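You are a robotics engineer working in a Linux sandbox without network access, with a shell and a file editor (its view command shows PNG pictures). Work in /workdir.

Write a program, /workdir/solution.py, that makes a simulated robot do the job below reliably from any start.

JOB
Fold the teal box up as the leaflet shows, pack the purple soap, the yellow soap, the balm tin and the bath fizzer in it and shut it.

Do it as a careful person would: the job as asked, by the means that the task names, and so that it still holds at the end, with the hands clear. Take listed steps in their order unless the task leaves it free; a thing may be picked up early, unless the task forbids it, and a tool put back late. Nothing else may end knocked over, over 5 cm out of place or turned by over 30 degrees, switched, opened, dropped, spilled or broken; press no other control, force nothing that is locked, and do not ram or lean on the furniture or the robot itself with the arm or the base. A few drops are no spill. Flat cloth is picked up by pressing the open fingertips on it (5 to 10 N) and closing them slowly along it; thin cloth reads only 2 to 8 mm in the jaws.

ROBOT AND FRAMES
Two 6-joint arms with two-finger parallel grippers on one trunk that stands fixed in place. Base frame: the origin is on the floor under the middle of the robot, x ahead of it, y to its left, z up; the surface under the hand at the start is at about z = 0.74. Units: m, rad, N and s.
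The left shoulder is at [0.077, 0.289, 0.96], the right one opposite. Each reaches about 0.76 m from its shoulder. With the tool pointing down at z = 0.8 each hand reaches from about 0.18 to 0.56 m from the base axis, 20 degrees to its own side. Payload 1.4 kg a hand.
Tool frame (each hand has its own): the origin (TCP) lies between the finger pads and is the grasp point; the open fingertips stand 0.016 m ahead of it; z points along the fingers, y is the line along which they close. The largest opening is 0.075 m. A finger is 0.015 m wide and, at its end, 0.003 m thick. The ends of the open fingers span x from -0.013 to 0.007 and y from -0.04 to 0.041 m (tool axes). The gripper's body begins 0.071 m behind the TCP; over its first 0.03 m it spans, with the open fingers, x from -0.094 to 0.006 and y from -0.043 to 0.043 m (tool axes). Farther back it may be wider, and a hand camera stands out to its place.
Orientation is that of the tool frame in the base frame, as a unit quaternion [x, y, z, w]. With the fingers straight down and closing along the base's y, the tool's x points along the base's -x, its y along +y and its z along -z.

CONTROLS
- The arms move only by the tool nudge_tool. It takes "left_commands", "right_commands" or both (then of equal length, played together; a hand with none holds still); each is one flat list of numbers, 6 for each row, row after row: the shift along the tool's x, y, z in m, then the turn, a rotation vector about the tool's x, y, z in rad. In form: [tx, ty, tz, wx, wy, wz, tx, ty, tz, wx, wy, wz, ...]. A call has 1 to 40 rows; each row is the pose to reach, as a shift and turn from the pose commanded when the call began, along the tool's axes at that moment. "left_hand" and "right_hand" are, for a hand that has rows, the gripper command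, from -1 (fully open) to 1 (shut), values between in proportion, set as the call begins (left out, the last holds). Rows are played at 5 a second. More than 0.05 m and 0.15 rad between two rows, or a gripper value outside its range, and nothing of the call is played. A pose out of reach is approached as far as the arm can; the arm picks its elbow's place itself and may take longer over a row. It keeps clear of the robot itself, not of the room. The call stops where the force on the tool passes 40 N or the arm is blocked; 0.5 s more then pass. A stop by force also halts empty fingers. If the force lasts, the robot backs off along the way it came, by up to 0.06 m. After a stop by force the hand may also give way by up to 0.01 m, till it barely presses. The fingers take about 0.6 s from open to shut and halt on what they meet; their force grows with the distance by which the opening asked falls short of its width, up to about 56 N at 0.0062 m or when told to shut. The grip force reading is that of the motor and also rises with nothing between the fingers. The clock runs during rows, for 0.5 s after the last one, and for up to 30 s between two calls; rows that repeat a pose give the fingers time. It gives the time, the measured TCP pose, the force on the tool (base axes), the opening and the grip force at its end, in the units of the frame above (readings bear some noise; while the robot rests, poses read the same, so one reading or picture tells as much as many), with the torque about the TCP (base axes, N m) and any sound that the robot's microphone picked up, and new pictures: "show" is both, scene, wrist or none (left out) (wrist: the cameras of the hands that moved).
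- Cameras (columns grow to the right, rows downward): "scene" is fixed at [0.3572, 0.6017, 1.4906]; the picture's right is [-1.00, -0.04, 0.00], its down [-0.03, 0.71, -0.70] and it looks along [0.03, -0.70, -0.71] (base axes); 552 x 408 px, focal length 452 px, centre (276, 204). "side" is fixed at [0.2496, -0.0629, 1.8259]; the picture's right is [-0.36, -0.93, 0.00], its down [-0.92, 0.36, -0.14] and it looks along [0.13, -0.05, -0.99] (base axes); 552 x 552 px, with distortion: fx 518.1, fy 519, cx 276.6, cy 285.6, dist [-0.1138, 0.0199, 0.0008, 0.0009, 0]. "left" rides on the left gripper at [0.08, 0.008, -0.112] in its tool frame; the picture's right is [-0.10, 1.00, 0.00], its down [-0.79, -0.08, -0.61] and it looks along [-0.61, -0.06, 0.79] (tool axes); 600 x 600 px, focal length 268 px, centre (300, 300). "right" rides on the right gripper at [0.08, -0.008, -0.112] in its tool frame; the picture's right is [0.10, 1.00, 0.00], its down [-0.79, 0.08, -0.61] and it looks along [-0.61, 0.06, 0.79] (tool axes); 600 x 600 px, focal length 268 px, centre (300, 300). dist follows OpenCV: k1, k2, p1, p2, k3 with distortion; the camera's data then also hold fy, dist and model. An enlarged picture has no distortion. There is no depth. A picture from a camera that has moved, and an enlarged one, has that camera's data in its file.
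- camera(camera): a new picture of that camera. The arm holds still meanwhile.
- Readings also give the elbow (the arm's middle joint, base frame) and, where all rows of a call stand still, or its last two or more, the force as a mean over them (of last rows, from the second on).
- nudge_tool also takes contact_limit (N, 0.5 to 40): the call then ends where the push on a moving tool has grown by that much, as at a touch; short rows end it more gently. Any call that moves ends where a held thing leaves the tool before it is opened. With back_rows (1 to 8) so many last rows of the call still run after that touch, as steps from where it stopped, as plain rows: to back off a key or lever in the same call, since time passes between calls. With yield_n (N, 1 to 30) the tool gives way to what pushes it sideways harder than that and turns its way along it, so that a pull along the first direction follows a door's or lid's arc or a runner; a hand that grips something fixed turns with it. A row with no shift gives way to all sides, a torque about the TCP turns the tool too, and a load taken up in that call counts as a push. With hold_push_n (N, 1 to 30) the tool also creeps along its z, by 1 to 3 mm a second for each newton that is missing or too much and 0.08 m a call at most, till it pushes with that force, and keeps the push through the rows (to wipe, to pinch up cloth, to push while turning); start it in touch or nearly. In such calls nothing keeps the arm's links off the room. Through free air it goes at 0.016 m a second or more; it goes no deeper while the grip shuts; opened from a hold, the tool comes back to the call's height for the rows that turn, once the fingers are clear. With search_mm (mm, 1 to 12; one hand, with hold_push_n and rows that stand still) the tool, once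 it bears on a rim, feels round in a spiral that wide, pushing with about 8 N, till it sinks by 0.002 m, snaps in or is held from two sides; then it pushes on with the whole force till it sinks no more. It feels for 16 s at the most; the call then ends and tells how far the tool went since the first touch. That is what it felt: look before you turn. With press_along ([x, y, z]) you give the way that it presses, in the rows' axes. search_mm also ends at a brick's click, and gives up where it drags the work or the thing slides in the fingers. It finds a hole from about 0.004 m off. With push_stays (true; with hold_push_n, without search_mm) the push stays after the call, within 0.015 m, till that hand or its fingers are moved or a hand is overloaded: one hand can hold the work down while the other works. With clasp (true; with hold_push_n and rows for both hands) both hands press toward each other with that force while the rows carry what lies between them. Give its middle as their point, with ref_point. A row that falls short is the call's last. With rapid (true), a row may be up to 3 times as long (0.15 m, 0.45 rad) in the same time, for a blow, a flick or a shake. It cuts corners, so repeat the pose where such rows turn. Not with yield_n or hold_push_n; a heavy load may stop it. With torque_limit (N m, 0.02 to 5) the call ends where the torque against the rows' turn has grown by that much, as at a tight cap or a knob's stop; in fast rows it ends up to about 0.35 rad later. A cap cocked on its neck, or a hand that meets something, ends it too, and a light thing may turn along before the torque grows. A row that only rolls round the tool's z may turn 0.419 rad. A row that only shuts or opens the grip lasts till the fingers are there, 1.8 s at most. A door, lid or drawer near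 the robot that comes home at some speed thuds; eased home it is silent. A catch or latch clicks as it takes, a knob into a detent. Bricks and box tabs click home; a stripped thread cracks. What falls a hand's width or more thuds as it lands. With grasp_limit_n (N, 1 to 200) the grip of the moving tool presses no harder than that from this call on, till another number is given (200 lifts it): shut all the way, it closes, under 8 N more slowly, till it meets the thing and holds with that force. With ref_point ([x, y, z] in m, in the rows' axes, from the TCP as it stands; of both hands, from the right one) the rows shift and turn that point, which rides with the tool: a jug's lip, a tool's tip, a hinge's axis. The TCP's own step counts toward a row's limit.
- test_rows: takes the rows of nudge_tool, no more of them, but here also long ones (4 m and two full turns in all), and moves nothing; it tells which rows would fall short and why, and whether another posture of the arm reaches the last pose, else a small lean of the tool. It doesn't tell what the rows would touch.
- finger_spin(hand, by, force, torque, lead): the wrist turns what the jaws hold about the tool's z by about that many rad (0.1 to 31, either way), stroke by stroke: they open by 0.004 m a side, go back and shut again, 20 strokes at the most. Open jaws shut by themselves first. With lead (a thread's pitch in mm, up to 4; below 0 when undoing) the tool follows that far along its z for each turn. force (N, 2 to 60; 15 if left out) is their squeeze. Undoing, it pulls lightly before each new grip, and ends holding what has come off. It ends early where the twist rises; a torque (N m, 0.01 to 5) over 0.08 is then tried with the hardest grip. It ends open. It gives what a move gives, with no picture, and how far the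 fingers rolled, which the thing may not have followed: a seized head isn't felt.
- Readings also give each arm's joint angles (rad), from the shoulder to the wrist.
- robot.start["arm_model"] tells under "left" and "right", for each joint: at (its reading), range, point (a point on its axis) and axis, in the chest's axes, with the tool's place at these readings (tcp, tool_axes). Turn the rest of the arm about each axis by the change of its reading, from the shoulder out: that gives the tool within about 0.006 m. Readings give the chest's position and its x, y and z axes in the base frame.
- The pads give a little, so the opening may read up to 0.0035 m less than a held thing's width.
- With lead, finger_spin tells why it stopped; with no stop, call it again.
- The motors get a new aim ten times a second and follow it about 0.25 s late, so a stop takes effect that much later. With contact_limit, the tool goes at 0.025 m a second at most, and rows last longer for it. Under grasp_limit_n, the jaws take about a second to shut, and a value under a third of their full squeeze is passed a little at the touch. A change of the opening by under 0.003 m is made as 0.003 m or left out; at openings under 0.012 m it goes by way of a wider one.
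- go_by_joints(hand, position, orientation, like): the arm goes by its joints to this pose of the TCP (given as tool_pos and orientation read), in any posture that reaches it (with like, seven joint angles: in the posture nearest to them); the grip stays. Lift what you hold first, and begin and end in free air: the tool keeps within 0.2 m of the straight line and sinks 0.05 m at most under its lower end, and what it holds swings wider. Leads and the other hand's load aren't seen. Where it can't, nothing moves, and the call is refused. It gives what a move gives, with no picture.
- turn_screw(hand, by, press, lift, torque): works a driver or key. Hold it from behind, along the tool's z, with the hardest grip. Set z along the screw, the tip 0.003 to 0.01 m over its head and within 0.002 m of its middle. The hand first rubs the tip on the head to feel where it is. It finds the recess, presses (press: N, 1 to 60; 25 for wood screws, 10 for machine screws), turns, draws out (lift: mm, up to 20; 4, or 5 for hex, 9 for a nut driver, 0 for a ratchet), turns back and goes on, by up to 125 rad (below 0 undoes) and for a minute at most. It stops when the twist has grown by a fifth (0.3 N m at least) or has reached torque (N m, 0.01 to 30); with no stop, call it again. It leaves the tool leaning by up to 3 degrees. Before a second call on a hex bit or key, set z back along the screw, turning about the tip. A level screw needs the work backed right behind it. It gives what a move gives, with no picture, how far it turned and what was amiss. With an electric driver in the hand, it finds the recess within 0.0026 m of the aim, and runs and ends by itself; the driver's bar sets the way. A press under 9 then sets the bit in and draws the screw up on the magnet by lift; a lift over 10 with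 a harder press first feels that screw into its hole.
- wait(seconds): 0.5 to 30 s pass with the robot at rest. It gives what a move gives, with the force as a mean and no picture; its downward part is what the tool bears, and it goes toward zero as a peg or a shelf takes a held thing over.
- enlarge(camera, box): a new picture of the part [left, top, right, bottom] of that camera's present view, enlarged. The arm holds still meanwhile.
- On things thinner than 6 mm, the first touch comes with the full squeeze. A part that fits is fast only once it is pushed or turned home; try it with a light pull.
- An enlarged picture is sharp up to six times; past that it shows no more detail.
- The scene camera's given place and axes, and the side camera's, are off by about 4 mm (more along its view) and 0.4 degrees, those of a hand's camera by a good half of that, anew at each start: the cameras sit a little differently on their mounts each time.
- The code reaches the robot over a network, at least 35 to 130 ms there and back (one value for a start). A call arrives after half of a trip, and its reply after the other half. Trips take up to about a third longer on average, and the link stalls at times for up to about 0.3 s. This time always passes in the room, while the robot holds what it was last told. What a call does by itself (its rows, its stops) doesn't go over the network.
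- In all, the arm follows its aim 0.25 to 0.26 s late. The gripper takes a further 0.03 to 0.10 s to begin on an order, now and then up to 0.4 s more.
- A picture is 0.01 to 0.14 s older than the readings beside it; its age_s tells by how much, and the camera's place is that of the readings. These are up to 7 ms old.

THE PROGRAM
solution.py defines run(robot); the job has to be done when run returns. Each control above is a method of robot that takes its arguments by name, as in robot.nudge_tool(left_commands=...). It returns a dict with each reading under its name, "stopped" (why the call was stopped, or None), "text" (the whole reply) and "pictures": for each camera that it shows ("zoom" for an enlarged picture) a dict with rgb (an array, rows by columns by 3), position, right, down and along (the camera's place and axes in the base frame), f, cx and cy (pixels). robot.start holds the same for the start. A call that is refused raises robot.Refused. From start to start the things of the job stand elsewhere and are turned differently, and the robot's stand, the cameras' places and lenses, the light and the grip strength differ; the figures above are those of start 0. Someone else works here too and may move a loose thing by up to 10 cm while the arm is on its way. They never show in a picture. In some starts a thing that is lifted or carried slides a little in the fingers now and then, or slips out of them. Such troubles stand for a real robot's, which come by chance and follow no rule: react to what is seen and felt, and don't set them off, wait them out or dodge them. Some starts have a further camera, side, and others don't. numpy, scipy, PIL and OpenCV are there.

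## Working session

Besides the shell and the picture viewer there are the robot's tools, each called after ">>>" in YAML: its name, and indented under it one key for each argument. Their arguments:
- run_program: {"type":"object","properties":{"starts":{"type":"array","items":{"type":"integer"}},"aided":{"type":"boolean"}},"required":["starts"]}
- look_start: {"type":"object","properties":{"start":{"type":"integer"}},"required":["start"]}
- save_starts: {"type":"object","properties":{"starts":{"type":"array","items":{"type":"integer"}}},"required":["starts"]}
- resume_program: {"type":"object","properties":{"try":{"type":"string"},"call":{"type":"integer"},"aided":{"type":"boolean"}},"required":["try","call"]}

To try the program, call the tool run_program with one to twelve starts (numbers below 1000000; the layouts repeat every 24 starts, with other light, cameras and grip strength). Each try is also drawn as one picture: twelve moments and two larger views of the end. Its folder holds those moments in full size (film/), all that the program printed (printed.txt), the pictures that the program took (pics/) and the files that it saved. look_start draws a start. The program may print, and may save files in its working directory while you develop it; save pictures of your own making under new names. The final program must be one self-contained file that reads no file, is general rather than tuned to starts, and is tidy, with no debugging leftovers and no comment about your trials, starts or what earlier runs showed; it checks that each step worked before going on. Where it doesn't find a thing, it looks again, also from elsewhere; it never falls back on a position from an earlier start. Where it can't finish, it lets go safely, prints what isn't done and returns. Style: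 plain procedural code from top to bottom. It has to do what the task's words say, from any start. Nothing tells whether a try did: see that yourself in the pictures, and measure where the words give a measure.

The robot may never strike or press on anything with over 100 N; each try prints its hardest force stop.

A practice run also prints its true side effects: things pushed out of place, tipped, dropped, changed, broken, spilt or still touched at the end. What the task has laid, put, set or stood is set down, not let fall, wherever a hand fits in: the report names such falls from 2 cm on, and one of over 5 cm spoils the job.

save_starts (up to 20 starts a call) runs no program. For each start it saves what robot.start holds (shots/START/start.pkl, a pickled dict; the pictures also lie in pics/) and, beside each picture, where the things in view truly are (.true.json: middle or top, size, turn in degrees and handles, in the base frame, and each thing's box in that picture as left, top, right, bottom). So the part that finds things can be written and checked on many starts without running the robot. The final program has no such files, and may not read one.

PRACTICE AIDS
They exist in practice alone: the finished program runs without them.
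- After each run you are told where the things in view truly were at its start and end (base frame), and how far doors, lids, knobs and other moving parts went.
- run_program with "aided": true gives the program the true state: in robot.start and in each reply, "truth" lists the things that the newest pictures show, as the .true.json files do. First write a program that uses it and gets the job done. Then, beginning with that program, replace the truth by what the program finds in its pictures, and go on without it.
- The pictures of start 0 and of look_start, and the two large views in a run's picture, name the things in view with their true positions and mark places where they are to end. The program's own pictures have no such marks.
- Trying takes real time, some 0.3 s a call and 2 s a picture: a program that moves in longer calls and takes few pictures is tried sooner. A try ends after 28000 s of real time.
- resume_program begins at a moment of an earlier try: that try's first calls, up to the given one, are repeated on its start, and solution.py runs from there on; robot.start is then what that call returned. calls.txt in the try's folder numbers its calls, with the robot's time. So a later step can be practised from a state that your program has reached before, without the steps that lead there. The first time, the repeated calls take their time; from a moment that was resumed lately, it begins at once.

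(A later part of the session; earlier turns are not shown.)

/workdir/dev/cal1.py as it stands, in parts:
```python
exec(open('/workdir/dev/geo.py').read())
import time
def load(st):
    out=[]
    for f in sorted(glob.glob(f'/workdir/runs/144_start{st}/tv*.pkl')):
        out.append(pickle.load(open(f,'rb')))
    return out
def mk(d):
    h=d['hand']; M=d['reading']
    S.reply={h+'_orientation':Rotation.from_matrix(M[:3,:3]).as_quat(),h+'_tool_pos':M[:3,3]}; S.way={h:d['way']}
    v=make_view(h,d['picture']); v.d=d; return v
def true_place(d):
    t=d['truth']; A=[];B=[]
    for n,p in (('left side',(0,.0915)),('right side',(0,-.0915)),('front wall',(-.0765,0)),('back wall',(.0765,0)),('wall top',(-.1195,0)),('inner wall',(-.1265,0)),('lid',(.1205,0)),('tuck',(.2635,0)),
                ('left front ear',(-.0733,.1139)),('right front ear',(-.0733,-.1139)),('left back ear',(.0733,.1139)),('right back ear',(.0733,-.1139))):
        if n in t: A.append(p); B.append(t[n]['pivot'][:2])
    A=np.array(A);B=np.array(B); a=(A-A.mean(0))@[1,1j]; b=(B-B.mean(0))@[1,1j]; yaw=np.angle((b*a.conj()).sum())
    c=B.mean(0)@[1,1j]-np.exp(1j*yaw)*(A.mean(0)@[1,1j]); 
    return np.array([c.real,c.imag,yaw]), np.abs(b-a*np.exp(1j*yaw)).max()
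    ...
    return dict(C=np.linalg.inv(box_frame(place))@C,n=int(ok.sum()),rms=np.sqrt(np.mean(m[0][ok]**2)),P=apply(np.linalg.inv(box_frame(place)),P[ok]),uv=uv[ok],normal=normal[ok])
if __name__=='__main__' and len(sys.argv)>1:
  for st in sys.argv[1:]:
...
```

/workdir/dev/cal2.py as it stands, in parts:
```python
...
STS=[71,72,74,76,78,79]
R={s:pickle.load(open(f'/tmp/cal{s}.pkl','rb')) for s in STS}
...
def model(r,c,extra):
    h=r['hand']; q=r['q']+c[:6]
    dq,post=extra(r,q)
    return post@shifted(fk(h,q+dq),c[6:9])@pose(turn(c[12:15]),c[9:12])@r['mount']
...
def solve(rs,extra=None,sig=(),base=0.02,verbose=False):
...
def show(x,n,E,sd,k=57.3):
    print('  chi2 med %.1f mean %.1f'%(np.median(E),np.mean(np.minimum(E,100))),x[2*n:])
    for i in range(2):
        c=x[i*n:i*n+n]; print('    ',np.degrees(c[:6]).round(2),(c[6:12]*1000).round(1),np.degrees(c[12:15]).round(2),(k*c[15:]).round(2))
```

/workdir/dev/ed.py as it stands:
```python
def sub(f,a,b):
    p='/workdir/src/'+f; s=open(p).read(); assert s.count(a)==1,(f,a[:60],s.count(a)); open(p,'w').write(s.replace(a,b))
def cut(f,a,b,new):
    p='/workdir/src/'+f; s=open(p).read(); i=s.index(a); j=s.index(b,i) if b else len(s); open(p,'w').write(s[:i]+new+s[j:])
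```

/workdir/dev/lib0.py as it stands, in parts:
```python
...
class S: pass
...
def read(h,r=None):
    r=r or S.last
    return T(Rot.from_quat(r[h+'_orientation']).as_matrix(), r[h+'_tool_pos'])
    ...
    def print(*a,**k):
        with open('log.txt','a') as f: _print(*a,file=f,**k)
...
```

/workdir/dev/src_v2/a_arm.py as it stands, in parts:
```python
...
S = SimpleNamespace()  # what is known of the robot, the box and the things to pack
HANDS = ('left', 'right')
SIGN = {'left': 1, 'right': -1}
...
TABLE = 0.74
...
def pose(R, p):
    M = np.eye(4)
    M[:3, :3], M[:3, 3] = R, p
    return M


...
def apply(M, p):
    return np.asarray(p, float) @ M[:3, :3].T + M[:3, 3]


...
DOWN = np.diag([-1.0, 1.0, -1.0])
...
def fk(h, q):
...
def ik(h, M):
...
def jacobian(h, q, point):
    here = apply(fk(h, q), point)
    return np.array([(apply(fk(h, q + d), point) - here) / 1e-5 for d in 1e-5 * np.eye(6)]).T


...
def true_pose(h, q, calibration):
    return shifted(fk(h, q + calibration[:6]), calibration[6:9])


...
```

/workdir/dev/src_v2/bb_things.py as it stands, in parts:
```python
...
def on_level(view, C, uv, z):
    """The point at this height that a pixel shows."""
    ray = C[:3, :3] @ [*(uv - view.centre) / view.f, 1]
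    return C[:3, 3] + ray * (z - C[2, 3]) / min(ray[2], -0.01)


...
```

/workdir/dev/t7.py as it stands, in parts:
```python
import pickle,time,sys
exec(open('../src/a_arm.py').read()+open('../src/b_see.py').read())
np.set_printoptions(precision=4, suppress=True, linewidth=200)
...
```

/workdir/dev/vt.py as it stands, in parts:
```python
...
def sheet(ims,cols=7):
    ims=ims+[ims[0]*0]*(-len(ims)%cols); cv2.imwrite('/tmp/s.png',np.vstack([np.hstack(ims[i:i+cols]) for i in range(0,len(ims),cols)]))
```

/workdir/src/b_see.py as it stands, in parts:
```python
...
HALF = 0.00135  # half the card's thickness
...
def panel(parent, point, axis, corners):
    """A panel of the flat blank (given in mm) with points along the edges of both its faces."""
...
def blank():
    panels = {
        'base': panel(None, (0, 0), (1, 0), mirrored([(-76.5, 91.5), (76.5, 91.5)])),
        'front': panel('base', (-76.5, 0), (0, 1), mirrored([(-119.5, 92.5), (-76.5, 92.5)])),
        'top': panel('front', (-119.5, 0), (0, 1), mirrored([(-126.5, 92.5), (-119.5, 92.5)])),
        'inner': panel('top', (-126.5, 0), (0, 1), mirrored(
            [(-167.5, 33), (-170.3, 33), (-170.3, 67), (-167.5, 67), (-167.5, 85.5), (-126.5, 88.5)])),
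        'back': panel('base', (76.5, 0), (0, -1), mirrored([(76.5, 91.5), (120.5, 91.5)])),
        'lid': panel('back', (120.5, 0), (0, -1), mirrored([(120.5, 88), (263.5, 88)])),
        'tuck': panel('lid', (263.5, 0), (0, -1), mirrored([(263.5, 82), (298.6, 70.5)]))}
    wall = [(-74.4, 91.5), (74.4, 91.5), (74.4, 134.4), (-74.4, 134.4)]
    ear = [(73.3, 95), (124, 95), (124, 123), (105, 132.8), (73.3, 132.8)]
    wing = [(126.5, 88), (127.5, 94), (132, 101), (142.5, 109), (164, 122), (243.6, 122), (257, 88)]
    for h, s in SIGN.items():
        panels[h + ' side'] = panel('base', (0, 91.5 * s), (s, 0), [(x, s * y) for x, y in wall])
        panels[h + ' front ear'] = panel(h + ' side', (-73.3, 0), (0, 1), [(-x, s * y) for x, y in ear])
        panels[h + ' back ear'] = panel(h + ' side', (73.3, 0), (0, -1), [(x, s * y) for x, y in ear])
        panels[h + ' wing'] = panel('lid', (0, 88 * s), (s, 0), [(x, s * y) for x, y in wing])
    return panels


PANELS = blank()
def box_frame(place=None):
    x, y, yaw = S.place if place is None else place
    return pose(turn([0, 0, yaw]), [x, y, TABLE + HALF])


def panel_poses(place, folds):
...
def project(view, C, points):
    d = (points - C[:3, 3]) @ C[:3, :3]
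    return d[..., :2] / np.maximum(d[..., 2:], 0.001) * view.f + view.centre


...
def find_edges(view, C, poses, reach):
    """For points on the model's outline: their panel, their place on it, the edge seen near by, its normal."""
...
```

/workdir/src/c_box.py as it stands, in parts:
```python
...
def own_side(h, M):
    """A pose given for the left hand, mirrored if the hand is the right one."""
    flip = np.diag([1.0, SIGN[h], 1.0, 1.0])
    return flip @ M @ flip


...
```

```bash
cd /workdir && head -c 1500 runs/144_start72/calls.txt; ls runs/144_start72/pics | head -5; cat > /tmp/a.py <<'E'
exec(open('/workdir/dev/cal2.py').read())
s=72
x,n,E,sd=solve(R[s]); tags='abc'
D=[pickle.load(open(f,'rb')) for f in sorted(glob.glob(f'/workdir/runs/144_start{s}/tv*.pkl'))]
ims=[]
for tag,k in (('b',10),('b',26),('b',42),('c',22)):
    r=[r for r in R[s] if r['tag']==tag and r['i']==k][0]; d=[d for d in D if d['tag']==tag][k]
    i=HANDS.index(r['hand']); j=tags.index(tag); pl=x[2*n+3*j:2*n+3*j+3]
    C=model(r,x[i*n:i*n+n],lambda r,q:(0,np.eye(4)))
    im=cv2.resize(np.uint8(np.clip(d['picture']['rgb']*1.5,0,255)),None,fx=1.5,fy=1.5); v=SimpleNamespace(f=r['f'],centre=r['centre'])
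    P=panel_poses(pl,{})
    for CC,col in ((C,(255,0,0)),(box_frame(pl)@r['C'],(255,255,0))):
        for nme in P:
            for u in project(v,CC,apply(P[nme],PANELS[nme].rim[PANELS[nme].rim[:,2]>0])):
                if 0<u.min() and u.max()<600: cv2.circle(im,tuple(np.int32(u*1.5)),1,col,-1)
    ims.append(im[:600])
cv2.imwrite('/tmp/s.png',np.vstack([np.hstack(ims[:2]),np.hstack(ims[2:])])[...,::-1])
E
python3 /tmp/a.py
```

```text
1 1.2 s nudge_tool
2 1.3 s camera
3 1.4 s camera
4 2.9 s nudge_tool
5 3.0 s camera
6 3.1 s camera
7 5.0 s nudge_tool
8 5.1 s camera
9 5.5 s camera
10 9.5 s nudge_tool
11 9.6 s camera
12 9.7 s camera
13 12.1 s nudge_tool
14 12.2 s camera
15 12.3 s camera
16 16.3 s nudge_tool
17 16.4 s camera
18 16.6 s camera
19 19.4 s nudge_tool
20 19.5 s camera
21 19.6 s camera
22 21.9 s nudge_tool
23 22.0 s camera
24 22.1 s camera
25 26.4 s nudge_tool
26 26.6 s test_rows
27 30.6 s nudge_tool
28 30.8 s camera
29 31.8 s nudge_tool
30 31.9 s camera
31 32.9 s nudge_tool
32 34.1 s nudge_tool
33 37.5 s nudge_tool
34 43.1 s nudge_tool
35 44.3 s nudge_tool
36 45.5 s nudge_tool
37 46.9 s nudge_tool
38 48.1 s nudge_tool
39 48.2 s camera
40 50.5 s nudge_tool
41 51.9 s nudge_tool
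42 52.0 s test_rows
43 53.6 s nudge_tool
44 53.7 s camera
45 54.7 s nudge_tool
46 54.8 s camera
47 55.7 s nudge_tool
48 56.9 s nudge_tool
49 60.5 s nudge_tool
50 64.7 s nudge_tool
51 66.1 s nudge_tool
52 67.3 s nudge_tool
53 68.7 s nudge_tool
54 70.0 s nudge_tool
55 70.0 s camera
56 72.9 s nudge_tool
57 74.3 s nudge_tool
58 74.4 s test_rows
59 77.2 s nudge_tool
60 77.4 s camera
61 78.4 s nudge_tool
62 78.5 s camera
63 79.4 s nudge_tool
64 80.6 s nudge_tool
65 84.2 s nudge_tool
66 89.9 s nudge_tool
67 91.1 s nudge_tool
68 92.8 s nudge_tool
69 94.2 s nudge_tool
70 95.4 s nudge_tool
71 95.5 s camera
72 98.1 s nudge_tool
73 99.5 s nudge_tool
74 99.7 s test_rows
75 102.1 s nudge_tool
76 102.2 s camera
77 103.2 s nudge_tool
78 103.3 000_left.json
000_left.png
000_right.json
000_right.png
000_scene.json
```

View /tmp/s.png

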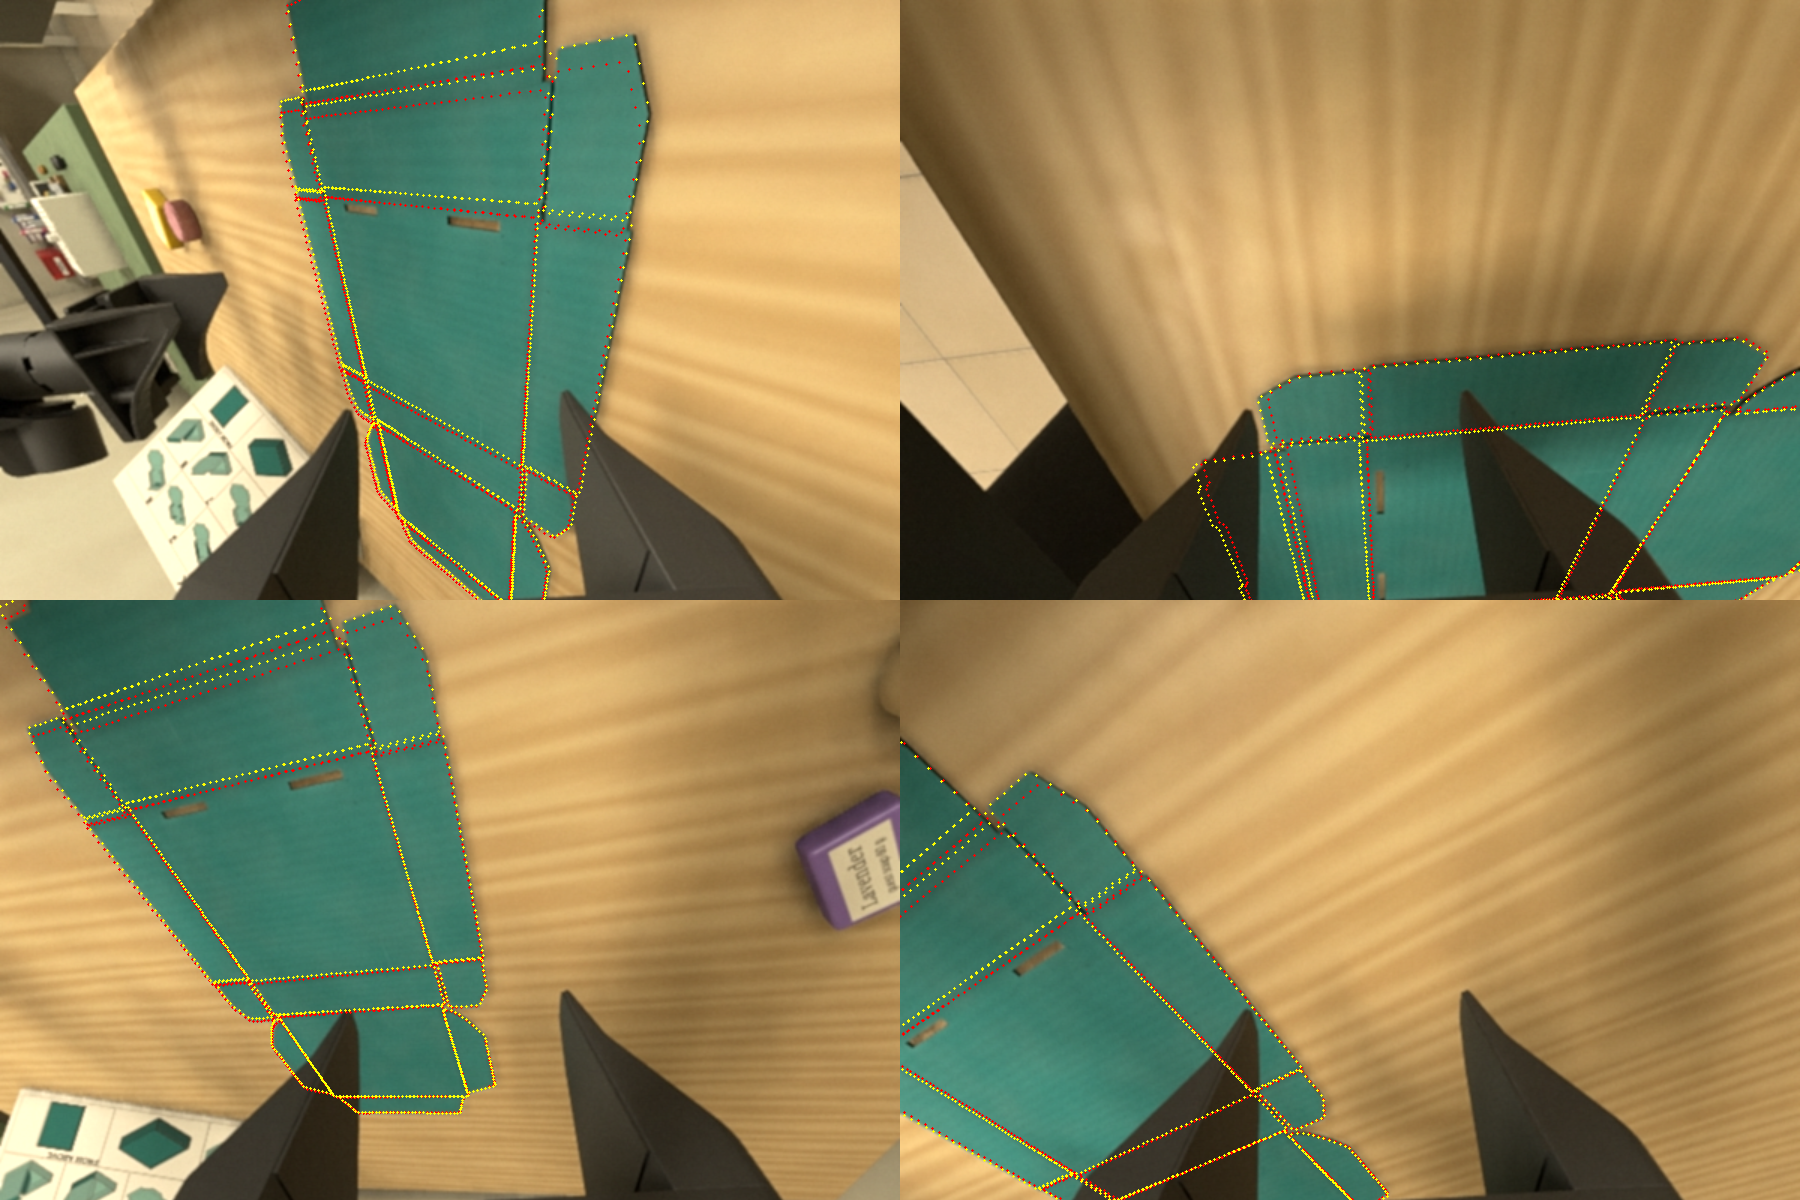

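```bash
cd /workdir && cat > dev/cal3.py <<'E'
exec(open('/workdir/dev/cal2.py').read())
src=open('/workdir/dev/cal1.py').read(); exec(src[src.index('import time'):src.index("if __name__")])
acc={}
names=list(PANELS)
ortho=[]
for s in (72,74,78,79):
    x,n,E,sd=solve(R[s]); tags='abc'; good=[r for r,e in zip(R[s],E) if e<20]
    x,n,E,sd=solve(good); show(x,n,E,sd)
    D=load(s); S.balance={}
    for r in R[s]:
        d=[d for d in D if d['tag']==r['tag']][r['i']]; v=mk(d)
        i=HANDS.index(r['hand']); j=tags.index(r['tag']); pl=x[2*n+3*j:2*n+3*j+3]
        C=np.linalg.inv(box_frame(pl))@model(r,x[i*n:i*n+n],lambda r,q:(0,np.eye(4)))
        C=box_frame((0,0,0))@C
        P=panel_poses((0,0,0),{}); which,local,uv,normal=find_edges(v,C,P,14)
        for w,l,u,nn in zip(which,local,uv,normal):
            p=PANELS[names[w]]; k=np.argmin(np.linalg.norm(p.rim-l,axis=1)); al=p.along[k]; out=np.array([al[1],-al[0],0])
            q=on_level(v,C,u,TABLE+HALF+l[2]); dist=np.linalg.norm(q-C[:3,3])
            if dist<0.33: acc.setdefault((names[w],tuple(out[:2].round(2)+0),round(l[:2]@out[:2]*1000,1)),[]).append((((q-l)@out)*1000,l[2]>0))
for k,a in sorted(acc.items()):
    a=np.array(a)
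    if len(a)>25: print(k,len(a),[np.percentile(a[a[:,1]==t,0],[25,50,75]).round(1) if (a[:,1]==t).sum()>8 else None for t in (1,0)])
E
python3 dev/cal3.py | sed 's/np.float64//g;s/array//g'
```

```text
  chi2 med 3.7 mean 5.4 [ 0.3939  0.0098 -0.3644  0.3864  0.075  -0.0419  0.3787 -0.0478 -0.0084]
     [-0.13 -0.16 -0.14  0.89  0.43 -0.95] [ 2.3 -1.5 -1.9  0.6 -1.4  2.8] [ 0.25 -0.33  0.02] []
     [-0.57  0.08 -0.05  0.71 -0.95  2.12] [ 2.2 -1.5 -1.3 -1.9  1.6 -0.9] [-0.02 -0.1   0.  ] []
  chi2 med 2.9 mean 4.4 [ 0.3373  0.0373 -0.0289  0.3912  0.0973  0.0406  0.391  -0.0145  0.0936]
     [-0.92  0.21 -0.14 -1.34 -2.36  1.26] [-6.1  3.2  1.2  1.1  0.   0.2] [-0.07 -0.33 -0.01] []
     [-0.09 -0.29 -0.1   4.93 -0.22 -0.72] [19.6 -0.7 -5.4 -1.9 -0.7 -1.4] [0.15 0.05 0.  ] []
  chi2 med 5.2 mean 6.1 [ 0.4361 -0.0148 -0.1043  0.3788  0.0725 -0.0354  0.3742 -0.0516 -0.0599]
     [-0.29  0.08 -0.32  3.78  0.69  1.46] [13.1 -1.4 -3.8  2.9 -0.  -1.7] [-0.14 -0.11 -0.01] []
     [-0.59  0.02 -0.4  -4.02 -0.04 -6.19] [-19.4   6.4  -0.4  -2.3  -1.3   1.6] [ 0.08 -0.04 -0.03] []
  chi2 med 5.0 mean 6.1 [ 0.3375 -0.0202 -0.5397  0.3842  0.0794  0.0238  0.3775 -0.0457  0.0147]
     [-0.92 -0.07  0.05 -0.79 -1.83 -1.43] [-4.1 -0.  -0.4 -0.1  0.6  2.9] [-0.03 -0.15  0.01] []
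     [-0.36  0.21 -0.04  1.72 -1.56  4.74] [ 6.  -6.8 -2.1 -2.   2.3 -1. ] [-0.16 -0.2   0.02] []
('inner', ((-1.0), (0.0)), (167.5)) 1526 [([-0.3,  0.1,  0.5]), ([-0.1,  0.4,  0.7])]
('inner', ((-1.0), (0.0)), (170.3)) 1144 [([-0. ,  0.3,  0.8]), ([0. , 0.5, 0.9])]
('inner', ((-0.07), (-1.0)), (97.5)) 835 [([-1.1,  0.1,  1.9]), ([-0.4, -0. ,  0.3])]
('inner', ((-0.07), (1.0)), (97.5)) 901 [([-1.2, -0.1,  0.5]), ([-0.4,  0.1,  0.5])]
('inner', ((0.0), (-1.0)), (-33.0)) 43 [([-1.8, -1. , -0.4]), ([-1.5, -1.1, -1. ])]
('inner', ((0.0), (-1.0)), (67.0)) 36 [None, ([-0.7, -0.4, -0. ])]
('inner', ((0.0), (1.0)), (-33.0)) 52 [([-1. , -0.7, -0.3]), ([-1.6, -0.8,  0. ])]
('inner', ((0.0), (1.0)), (67.0)) 37 [None, ([-0.8, -0.3,  0.2])]
('left back ear', ((0.0), (1.0)), (132.8)) 728 [([-0.8, -0.4,  0. ]), ([-0.3,  0.1,  0.5])]
('left back ear', ((0.46), (0.89)), (166.2)) 394 [([-1.2, -0.9, -0.4]), ([-0.8, -0.3,  0. ])]
('left back ear', ((1.0), (0.0)), (124.0)) 178 [([-0.9, -0. ,  0.3]), None]
('left front ear', ((-1.0), (0.0)), (124.0)) 818 [([4.6, 5.4, 5.7]), ([5. , 5.5, 5.9])]
('left front ear', ((-0.46), (0.89)), (166.2)) 613 [([1. , 1.7, 3.2]), ([1. , 1.7, 2.1])]
('left front ear', ((0.0), (1.0)), (132.8)) 966 [([-1. , -0.6, -0. ]), ([-0.6, -0.1,  0.4])]
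('left side', ((0.0), (1.0)), (134.4)) 5300 [([-0.7, -0.3,  0.4]), ([-0.3,  0.2,  0.7])]
('left wing', ((-0.61), (0.8)), (0.3)) 114 [None, ([-0.6,  0. ,  1. ])]
('left wing', ((-0.52), (0.86)), (19.5)) 246 [None, ([-0.4,  0.4,  1.2])]
('left wing', ((0.0), (1.0)), (122.0)) 278 [([-0.8, -0.7, -0.6]), ([-0.5,  0.3,  0.6])]
('right back ear', ((0.0), (-1.0)), (132.8)) 758 [([-0.9, -0.3,  0.4]), ([-0.7, -0.1,  0.4])]
('right back ear', ((0.46), (-0.89)), (166.2)) 418 [([-1.1, -0.8, -0.3]), ([-0.7, -0.3,  0. ])]
('right back ear', ((1.0), (0.0)), (124.0)) 276 [([-0.8, -0.1,  0.4]), ([-0.5,  0.4,  0.5])]
('right front ear', ((-1.0), (0.0)), (124.0)) 798 [([4.4, 5. , 5.7]), ([4.8, 5.1, 5.6])]
('right front ear', ((-0.46), (-0.89)), (166.2)) 574 [([1.5, 1.9, 2.2]), ([0.9, 1.5, 2. ])]
('right front ear', ((0.0), (-1.0)), (132.8)) 957 [([-0.8, -0.4, -0.1]), ([-0.7, -0.3,  0.2])]
('right side', ((0.0), (-1.0)), (134.4)) 5278 [([-0.6, -0.3, -0. ]), ([-0.3,  0.1,  0.6])]
('right wing', ((-0.61), (-0.8)), (0.3)) 159 [None, ([-0.2,  0.4,  1. ])]
('right wing', ((-0.52), (-0.86)), (19.5)) 312 [None, ([-0.1,  0.6,  1.3])]
('right wing', ((0.0), (-1.0)), (122.0)) 457 [([-1. , -0.2,  0.4]), ([-0.1,  0.3,  0.9])]
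('right wing', ((0.93), (-0.37)), (271.4)) 28 [([-0.8, -0.7, -0.5]), None]
('top', ((-1.0), (0.0)), (126.5)) 114 [([-4.8, -1.5,  1.5]), ([-5.7, -5.3, -4.2])]
```

```bash
cd /workdir && python3 - <<'E'
exec(open('/workdir/dev/ed.py').read())
sub('b_see.py',"    ear = [(73.3, 95), (124, 95), (124, 123), (105, 132.8), (73.3, 132.8)]\n","")
sub('b_see.py',"""        panels[h + ' front ear'] = panel(h + ' side', (-73.3, 0), (0, 1), [(-x, s * y) for x, y in ear])
        panels[h + ' back ear'] = panel(h + ' side', (73.3, 0), (0, -1), [(x, s * y) for x, y in ear])
""","""        for name, end, tip in ((' front ear', -1, 129.2), (' back ear', 1, 124)):
            ear = [(73.3, 95), (tip, 95), (tip, 122), (tip - 20.4, 132.6), (73.3, 132.6)]
            panels[h + name] = panel(h + ' side', (73.3 * end, 0), (0, -end), [(end * x, s * y) for x, y in ear])
""")
sub('b_see.py',"[(-167.5, 33), (-170.3, 33), (-170.3, 67), (-167.5, 67), (-167.5, 85.5), (-126.5, 88.5)]","[(-167.5, 34), (-170.5, 34), (-170.5, 66.5), (-167.5, 66.5), (-167.5, 85.5), (-126.5, 88.5)]")
E
sed -i "s/    t=d\['truth'\]; A=\[\];B=\[\]/    t=d['truth']; A=[];B=[]\n    if d['tag']!='a': return np.array([*t['box']['centre'][:2],np.radians(t['box']['yaw']+90)]),0/" dev/cal1.py
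(python3 dev/cal1.py 71 72 74 > /tmp/o1 2>&1 & python3 dev/cal1.py 76 78 79 > /tmp/o2 2>&1; wait; cat /tmp/o1 /tmp/o2); python3 dev/cal3.py | sed 's/np.float64//g;s/array//g'
```

```text
71 a True [ 0.3984  0.1393 -0.04  ] [ 0.4005  0.1464 -0.0128] 0.001 2.1
    left [ 1.42 -0.46  0.45 -1.66  0.3  -1.88] [-4.7  0.1 -1.4 -1.3  1.6 -1.7] [ 0.1  -0.05  0.03]
    right [-1.3   0.7   1.13  5.28  0.07  0.42] [ 5.2  1.7  5.6  1.8 -2.7 -1.2] [ 0.02 -0.18  0.08]
71 b True [0.3827 0.0741 0.0415] [0.389  0.083  0.0873] 0 2.0
    left [ 2.19 -0.5   0.02 -1.2   0.23 -1.84] [-4.6  2.5 -2.2 -1.   1.3 -1.5] [ 0.01 -0.01  0.02]
    right [-1.52  0.48 -0.48  7.3   0.03  0.59] [ 5.2 -1.5 -3.7  0.5 -1.2 -2.2] [ 0.03 -0.11  0.02]
71 c True [ 0.3817 -0.0442  0.0581] [ 0.394  -0.034   0.1047] 0 2.2
    left [ 2.38 -0.18 -0.   -1.31  0.36 -1.81] [-5.   2.1 -1.4 -0.8  1.3 -2.2] [-0.03 -0.01  0.03]
    right [-1.64 -0.13  0.48  6.82 -0.1   0.66] [ 5.9 -0.9 -3.9  0.4 -1.5 -2.1] [ 0.04 -0.07  0.02]
72 a True [ 0.3921  0.0119 -0.3627] [ 0.3939  0.0098 -0.3644] 0.0008 2.2
    left [-0.13 -0.5   0.09  0.84  0.56 -0.79] [-0.3 -0.4 -3.8  0.3 -1.   2.5] [ 0.22 -0.28  0.01]
    right [-0.45 -0.01 -0.07  0.71 -0.92  2.17] [ 0.3  0.2 -1.3 -1.9  1.5 -0.5] [ 0.02 -0.06  0.04]
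72 b True [ 0.3847  0.0764 -0.0404] [ 0.386   0.075  -0.0349] 0 2.0
    left [-0.1  -0.38 -0.17  0.9   0.33 -0.79] [-0.2  0.  -3.7  0.4 -1.1  2.4] [ 0.15 -0.29  0.  ]
    right [-0.43  0.04  0.    0.67 -0.84  2.17] [ 0.5 -0.1 -1.6 -1.9  1.5 -0.9] [ 0.   -0.09  0.04]
72 c True [ 0.377  -0.0462 -0.008 ] [ 0.378 -0.048  0.   ] 0 2.1
    left [-0.07 -0.05 -0.33  0.94  0.53 -0.86] [-0.3  0.  -2.9  0.4 -1.3  2.2] [ 0.12 -0.26  0.  ]
    right [-0.47 -0.17  0.02  0.73 -0.94  2.21] [ 0.6 -0.2 -2.4 -2.   1.3 -0.6] [-0.   -0.09  0.04]
74 a True [ 0.3304  0.0289 -0.0582] [ 0.3373  0.0373 -0.0288] 0.0008 2.1
    left [ 0.77 -0.57  0.64 -1.41 -2.26  1.29] [-3.   2.  -1.5  0.3  0.1 -0.4] [-0.03 -0.22 -0.01]
    right [-1.72 -0.65  0.81  4.06 -0.19 -0.57] [ 3.6 -1.  -4.7 -2.3 -0.8 -1.9] [ 0.05  0.04 -0.01]
74 b True [0.3876 0.0874 0.0112] [0.391  0.097  0.0349] 0 2.1
    left [ 0.72 -0.42 -0.23 -0.82 -2.33  1.25] [-3.3  2.3 -3.1  0.7  0.3 -0.3] [-0.04 -0.29 -0.04]
    right [-1.7   0.06  0.19  4.27 -0.1  -0.6 ] [ 3.5 -1.3 -2.7 -2.  -1.  -1.9] [ 0.17  0.04 -0.02]
74 c True [ 0.3838 -0.0243  0.063 ] [ 0.39   -0.014   0.0873] 0 2.2
    left [ 0.79 -0.18 -0.16 -0.95 -2.19  1.28] [-3.3  2.3 -2.2  0.8 -0.  -0.7] [-0.07 -0.26 -0.03]
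    right [-1.74 -0.33  0.48  4.24 -0.21 -0.57] [ 4.1 -1.1 -3.8 -2.2 -1.2 -1.6] [ 0.15  0.05 -0.01]
76 a True [ 0.4569 -0.0543 -0.1946] [ 0.4563 -0.0635 -0.2164] 0.0007 2.0
    left [-0.78 -0.02 -0.05  2.75  1.98  0.56] [ 2.7 -0.5 -3.   2.9  1.1 -1.8] [ 0.05 -0.28 -0.01]
    right [ 0.75 -0.37  0.2  -1.92 -1.22  0.73] [-2.7 -0.8 -1.3 -1.1 -1.3 -1.9] [ 0.04 -0.08  0.  ]
76 b True [0.3773 0.0896 0.0334] [0.379 0.081 0.   ] 0 2.1
    left [-0.95 -0.13 -0.2   2.93  1.9   0.48] [ 3.  -0.2 -3.6  2.9  1.2 -1.6] [ 0.04 -0.28 -0.02]
    right [ 0.86  0.06 -0.13 -1.95 -1.12  0.74] [-2.7 -0.9 -0.7 -1.  -1.  -2. ] [ 0.07 -0.04  0.01]
76 c True [ 0.3783 -0.044  -0.0158] [ 0.377  -0.052  -0.0349] 0 2.2
    left [-0.82  0.15 -0.33  2.94  2.03  0.54] [ 2.3 -0.3 -2.9  3.1  1.2 -1.7] [ 0.01 -0.27 -0.02]
    right [ 0.73 -0.4   0.17 -1.95 -1.23  0.7 ] [-2.3 -0.6 -1.8 -1.  -1.1 -2. ] [ 0.04 -0.06  0.01]
78 a True [ 0.4395 -0.0047 -0.0697] [ 0.4361 -0.0148 -0.1044] 0.0007 2.1
    left [-2.19  0.04 -0.03  3.4   0.74  1.62] [ 5.5 -4.5 -4.1  2.6  0.5 -2.4] [-0.16 -0.1  -0.01]
    right [ 1.55 -0.46 -0.52 -3.49 -0.03 -5.91] [-5.5  2.8 -3.9 -2.6 -1.5  1.2] [ 0.12 -0.04 -0.1 ]
78 b True [ 0.3797  0.081  -0.0001] [ 0.379   0.072  -0.0349] 0 2.1
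    left [-2.28 -0.11 -0.13  3.54  0.7   1.54] [ 5.8 -4.1 -4.3  2.7  0.4 -2.1] [-0.15 -0.11 -0.03]
    right [ 1.65 -0.11 -0.67 -3.64  0.1  -5.85] [-5.3  2.7 -2.9 -2.3 -1.4  1.1] [ 0.15 -0.   -0.11]
78 c True [ 0.3789 -0.043  -0.0257] [ 0.374  -0.051  -0.0524] 0 2.1
    left [-2.13  0.33 -0.22  3.42  0.84  1.59] [ 5.2 -3.6 -3.3  2.7  0.5 -2.6] [-0.18 -0.08 -0.03]
    right [ 1.64 -0.48 -0.61 -3.51 -0.   -5.78] [-5.2  2.3 -4.  -2.6 -1.5  1.7] [ 0.13 -0.02 -0.11]
79 a True [ 0.3362 -0.0199 -0.5515] [ 0.3375 -0.0202 -0.5396] 0.0008 2.1
    left [-0.23 -0.58  0.41 -0.72 -1.76 -1.35] [-1.1  2.7 -2.7 -0.5  0.8  2.7] [-0.02 -0.16  0.02]
    right [-1.04  0.08  0.13  1.59 -1.48  4.72] [ 1.4 -2.4 -1.1 -1.8  2.2 -0.6] [-0.12 -0.18  0.08]
79 b True [0.3843 0.08   0.0134] [0.384  0.079  0.0175] 0 2.0
    left [-0.36 -0.5   0.14 -0.64 -1.81 -1.38] [-1.2  3.2 -3.2 -0.4  0.9  1.8] [-0.04 -0.13  0.02]
    right [-0.96  0.39 -0.16  1.68 -1.48  4.7 ] [ 1.  -2.6 -1.9 -1.9  2.2 -1. ] [-0.08 -0.15  0.09]
79 c True [ 0.3764 -0.0455  0.0023] [ 0.377  -0.046   0.0175] 0 2.2
    left [-0.18 -0.16  0.05 -0.74 -1.7  -1.32] [-1.3  3.3 -2.2 -0.2  0.9  1.6] [-0.07 -0.1   0.03]
    right [-1.07 -0.07 -0.02  1.79 -1.57  4.72] [ 1.6 -2.6 -3.2 -1.8  2.1 -0.6] [-0.13 -0.17  0.09]
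  chi2 med 3.7 mean 4.7 [ 0.3939  0.0098 -0.3644  0.3867  0.0751 -0.0415  0.3788 -0.0478 -0.008 ]
     [-0.13 -0.19 -0.25  0.97  0.41 -0.92] [ 2.  -1.2 -2.3  0.5 -1.6  3.2] [ 0.25 -0.3   0.02] []
     [-0.56 -0.01 -0.06  0.78 -0.94  2.13] [ 2.1 -1.5 -1.7 -1.9  1.7 -0.6] [-0.01 -0.09  0.  ] []
  chi2 med 3.2 mean 4.2 [ 0.3373  0.0373 -0.0289  0.3912  0.0973  0.0407  0.391  -0.0145  0.0936]
     [-0.92  0.09 -0.16 -1.24 -2.36  1.28] [-6.3  3.3  0.4  1.  -0.1  0.3] [-0.08 -0.31 -0.01] []
     [-0.08 -0.37 -0.07  4.91 -0.22 -0.7 ] [19.4 -0.7 -5.7 -1.9 -0.6 -1.2] [ 0.16  0.07 -0.  ] []
  chi2 med 5.3 mean 5.9 [ 0.4361 -0.0148 -0.1043  0.379   0.0726 -0.0356  0.3741 -0.0515 -0.06  ]
     [-0.27  0.05 -0.47  3.91  0.68  1.49] [12.8 -1.  -4.4  2.9 -0.1 -1.4] [-0.15 -0.09 -0.01] []
     [-0.58 -0.16 -0.18 -4.13 -0.08 -6.17] [-18.9   6.3  -0.3  -2.5  -1.    1.8] [ 0.11  0.01 -0.04] []
  chi2 med 5.1 mean 6.0 [ 0.3375 -0.0202 -0.5397  0.3842  0.0795  0.024   0.3776 -0.0456  0.0149]
     [-0.94 -0.16  0.01 -0.72 -1.85 -1.42] [-4.3  0.2 -1.  -0.2  0.4  3.1] [-0.04 -0.13  0.01] []
     [-0.37  0.16 -0.1   1.79 -1.58  4.72] [ 5.8 -6.9 -2.2 -2.   2.5 -0.5] [-0.16 -0.18  0.02] []
('inner', ((-1.0), (0.0)), (167.5)) 1609 [([-0.2,  0.1,  0.6]), ([-0. ,  0.5,  0.9])]
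('inner', ((-1.0), (0.0)), (170.5)) 983 [([-0.1,  0.2,  0.6]), ([-0.1,  0.4,  0.9])]
('inner', ((-0.07), (-1.0)), (97.5)) 776 [([-1.3, -0. ,  1.9]), ([-0.5, -0.1,  0.3])]
('inner', ((-0.07), (1.0)), (97.5)) 833 [([-1.3, -0.1,  0.6]), ([-0.4,  0.1,  0.5])]
('inner', ((0.0), (-1.0)), (-34.0)) 44 [([-0.9, -0.2,  0.2]), ([-0.5, -0.2, -0. ])]
('inner', ((0.0), (-1.0)), (66.5)) 35 [([-2.5, -1.5, -1.2]), ([-0.5, -0. ,  0.2])]
('inner', ((0.0), (1.0)), (-34.0)) 50 [([-0.4,  0.2,  0.7]), ([-0.6,  0.1,  1.1])]
('inner', ((0.0), (1.0)), (66.5)) 40 [([-2.2, -0.8, -0.6]), ([-0.5,  0.1,  0.5])]
('left back ear', ((0.0), (1.0)), (132.6)) 719 [([-0.7, -0.2,  0.1]), ([-0.2,  0.2,  0.6])]
('left back ear', ((0.46), (0.89)), (165.4)) 498 [([-0.6, -0.1,  0.3]), ([-0.1,  0.3,  0.7])]
('left back ear', ((1.0), (0.0)), (124.0)) 143 [([-1. , -0.1,  0.2]), None]
('left front ear', ((-1.0), (0.0)), (129.2)) 693 [([-0.3,  0.2,  0.7]), ([-0.1,  0.4,  0.8])]
('left front ear', ((-0.46), (0.89)), (167.8)) 741 [([-0.3,  0.2,  1.7]), ([-0.1,  0.3,  0.7])]
('left front ear', ((0.0), (1.0)), (132.6)) 1120 [([-1. , -0.4,  0.1]), ([-0.5,  0. ,  0.6])]
('left side', ((0.0), (1.0)), (134.4)) 5302 [([-0.8, -0.4,  0.3]), ([-0.4,  0.1,  0.6])]
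('left wing', ((-0.61), (0.8)), (0.3)) 119 [None, ([-0.6,  0.2,  1.1])]
('left wing', ((-0.52), (0.86)), (19.5)) 246 [None, ([-0.3,  0.4,  1.3])]
('left wing', ((0.0), (1.0)), (122.0)) 276 [([-0.9, -0.8, -0.6]), ([-0.7,  0.2,  0.5])]
('right back ear', ((0.0), (-1.0)), (132.6)) 756 [([-0.8, -0.2,  0.4]), ([-0.6, -0. ,  0.4])]
('right back ear', ((0.46), (-0.89)), (165.4)) 519 [([-0.5, -0. ,  0.3]), ([-0. ,  0.3,  0.6])]
('right back ear', ((1.0), (0.0)), (124.0)) 227 [([-0.9, -0.3,  0.4]), ([-0.8,  0.1,  0.1])]
('right front ear', ((-1.0), (0.0)), (129.2)) 649 [([-0.5,  0.1,  0.8]), ([-0.2,  0.1,  0.6])]
('right front ear', ((-0.46), (-0.89)), (167.8)) 693 [([0.2, 0.5, 1. ]), ([-0.3,  0.1,  0.6])]
('right front ear', ((0.0), (-1.0)), (132.6)) 1110 [([-0.7, -0.3,  0. ]), ([-0.6, -0.1,  0.3])]
('right side', ((0.0), (-1.0)), (134.4)) 5282 [([-0.8, -0.5, -0.1]), ([-0.4, -0. ,  0.5])]
('right wing', ((-0.61), (-0.8)), (0.3)) 160 [None, ([-0.2,  0.4,  1. ])]
('right wing', ((-0.52), (-0.86)), (19.5)) 313 [None, ([-0.1,  0.6,  1.2])]
('right wing', ((0.0), (-1.0)), (122.0)) 454 [([-1.1, -0.2,  0.2]), ([-0.2,  0.2,  0.7])]
('right wing', ((0.93), (-0.37)), (271.4)) 29 [([-1. , -0.8, -0.7]), None]
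('top', ((-1.0), (0.0)), (126.5)) 117 [([-5.2, -4.8, -2.3]), ([-5.6, -5.1, -4.4])]
```

```bash
cd /workdir && cat > /tmp/a.py <<'E'
exec(open('/workdir/dev/cal2.py').read())
cs=[]
for s in STS:
    x,n,E,sd=solve(R[s]); print(s,np.median(E).round(1),E.mean().round(1),np.sort(E)[-3:].round())
    for i,h in enumerate(HANDS):
        c=x[i*n:i*n+n]; cs.append((h,c))
pickle.dump(cs,open('/tmp/cs.pkl','wb'))
for p in ((0.31,0.12,0.97),(0.31,0.12,0.8),(0.4,0.2,0.85),(0.35,0.3,0.9),(0.45,0.3,0.8)):
    e=[]
    for h,c in cs:
        q=ik(h,own_side(h,pose(DOWN,p))); e.append((true_pose(h,q,c)-fk(h,q))[:3,3]*1000*[1,SIGN[h],1])
    print(p,np.mean(e,0).round(1),np.std(e,0).round(1))
    if p[2]==0.97 or p[0]==0.35: print(np.round(e,1).T)
print(np.degrees([c[:6] for h,c in cs]).round(1).T)
E
python3 /tmp/a.py
```

```text
71 4.1 6.5 [ 24.  46. 124.]
72 3.7 4.9 [18. 19. 21.]
74 3.5 5.5 [28. 33. 38.]
76 4.6 5.3 [16. 17. 17.]
78 5.3 6.0 [18. 19. 21.]
79 5.2 6.2 [18. 19. 26.]
(0.31, 0.12, 0.97) [-0.   3.  -0.1] [1.5 6.9 0.9]
[[-1.   0.6  0.3 -0.2 -1.3  2.4  2.1 -1.6  2.4 -1.4 -1.6 -1.2]
 [-2.  16.9  2.7  1.5 -2.3 11.6  7.9 -3.9  8.1 -8.5 -0.7  4.6]
 [-0.8  2.5 -0.  -0.5  0.6  0.4 -0.5 -0.7 -0.3 -1.   0.1 -0.7]]
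(0.31, 0.12, 0.8) [ 0.4  2.7 -0.2] [2.  6.7 0.9]
(0.4, 0.2, 0.85) [-0.3  2.1  0. ] [0.8 2.9 1.2]
(0.35, 0.3, 0.9) [-0.7  0.8 -0.2] [0.5 0.7 1.2]
[[-0.9 -1.4 -0.6 -0.8  0.2  0.1 -0.9 -0.8 -1.  -0.1 -1.1 -1.1]
 [ 1.3 -0.   1.3 -0.1  0.2  1.   2.2  0.4  1.   1.4  0.7  0.5]
 [-0.9  3.2  0.1 -0.8 -0.5  0.7  0.5 -1.4  0.3 -1.4 -0.7 -1. ]]
(0.45, 0.3, 0.8) [-0.5  1.3  0. ] [0.6 0.9 1.4]
[[-0.1  0.7 -0.1 -0.6 -0.9 -0.1  0.4 -0.6 -0.3 -0.6 -0.9 -0.4]
 [-0.1 -0.3 -0.2 -0.  -0.  -0.4 -0.  -0.   0.  -0.2 -0.2  0.2]
 [ 0.4 -0.2 -0.2 -0.1 -0.  -0.1 -0.4  0.3 -0.5 -0.2  0.  -0.1]
 [-1.8  7.8  1.   0.8 -1.3  4.9  3.2 -2.3  3.9 -4.1 -0.7  1.8]
 [ 0.2 -0.1  0.4 -0.9 -2.4 -0.2  1.9 -1.3  0.7 -0.1 -1.8 -1.6]
 [-1.9  0.6 -0.9  2.1  1.3 -0.7  0.4  0.6  1.5 -6.2 -1.4  4.7]]
```

```bash
cd /workdir && cat > /tmp/a.py <<'E'
exec(open('/workdir/dev/geo.py').read())
cs=pickle.load(open('/tmp/cs.pkl','rb'))
for p in ((0.3,0.3,0.9),(0.35,0.3,0.9),(0.35,0.3,0.8),(0.4,0.3,0.9),(0.4,0.3,0.8),(0.45,0.3,0.85)):
    e=[]
    for h,c in cs:
        q=ik(h,own_side(h,pose(DOWN,p))); e.append((jacobian(h,q,[0,0,0])@c[:6]+c[6:9])*1000*[1,SIGN[h],1])
    print(p,np.mean(e,0).round(1),np.std(e,0).round(2),q.round(3))
print(np.array([c[9:12]*1000 for h,c in cs]).round(1).T); print(np.degrees([c[12:15] for h,c in cs]).round(2).T)
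E
python3 /tmp/a.py
```

```text
(0.3, 0.3, 0.9) [-0.8  0.5 -0.7] [0.5  0.87 0.82] [0.    0.097 2.047 0.998 1.571 0.   ]
(0.35, 0.3, 0.9) [-0.8  0.8 -0.6] [0.5  0.68 0.88] [0.    0.279 1.828 1.035 1.571 0.   ]
(0.35, 0.3, 0.8) [-0.5  0.8 -0.7] [0.65 0.68 0.81] [0.    0.456 2.025 0.66  1.571 0.   ]
(0.4, 0.3, 0.9) [-0.9  1.  -0.5] [0.52 0.71 0.95] [0.    0.463 1.571 1.107 1.571 0.   ]
(0.4, 0.3, 0.8) [-0.6  1.  -0.5] [0.62 0.71 0.9 ] [0.    0.611 1.769 0.762 1.571 0.   ]
(0.45, 0.3, 0.85) [-0.8  1.3 -0.4] [0.54 0.93 1.02] [0.    0.708 1.385 1.049 1.571 0.   ]
[[-1.   0.4  0.5 -1.9  0.9 -2.   3.1 -1.   2.9 -2.5 -0.2 -1.9]
 [ 1.  -0.9 -1.6  1.7 -0.2 -0.6  0.9 -0.8 -0.1 -1.   0.4  2.5]
 [-1.5 -1.6  3.1 -0.6 -0.  -1.2 -1.5 -1.8 -1.5  1.8  3.1 -0.6]]
[[-0.   -0.01  0.24 -0.01 -0.07  0.15  0.09  0.04 -0.16  0.11 -0.04 -0.16]
 [ 0.03 -0.11 -0.3  -0.09 -0.3   0.08 -0.32 -0.02 -0.09  0.01 -0.13 -0.18]
 [ 0.01  0.01  0.02  0.   -0.01 -0.   -0.01  0.01 -0.01 -0.04  0.01  0.01]]
```

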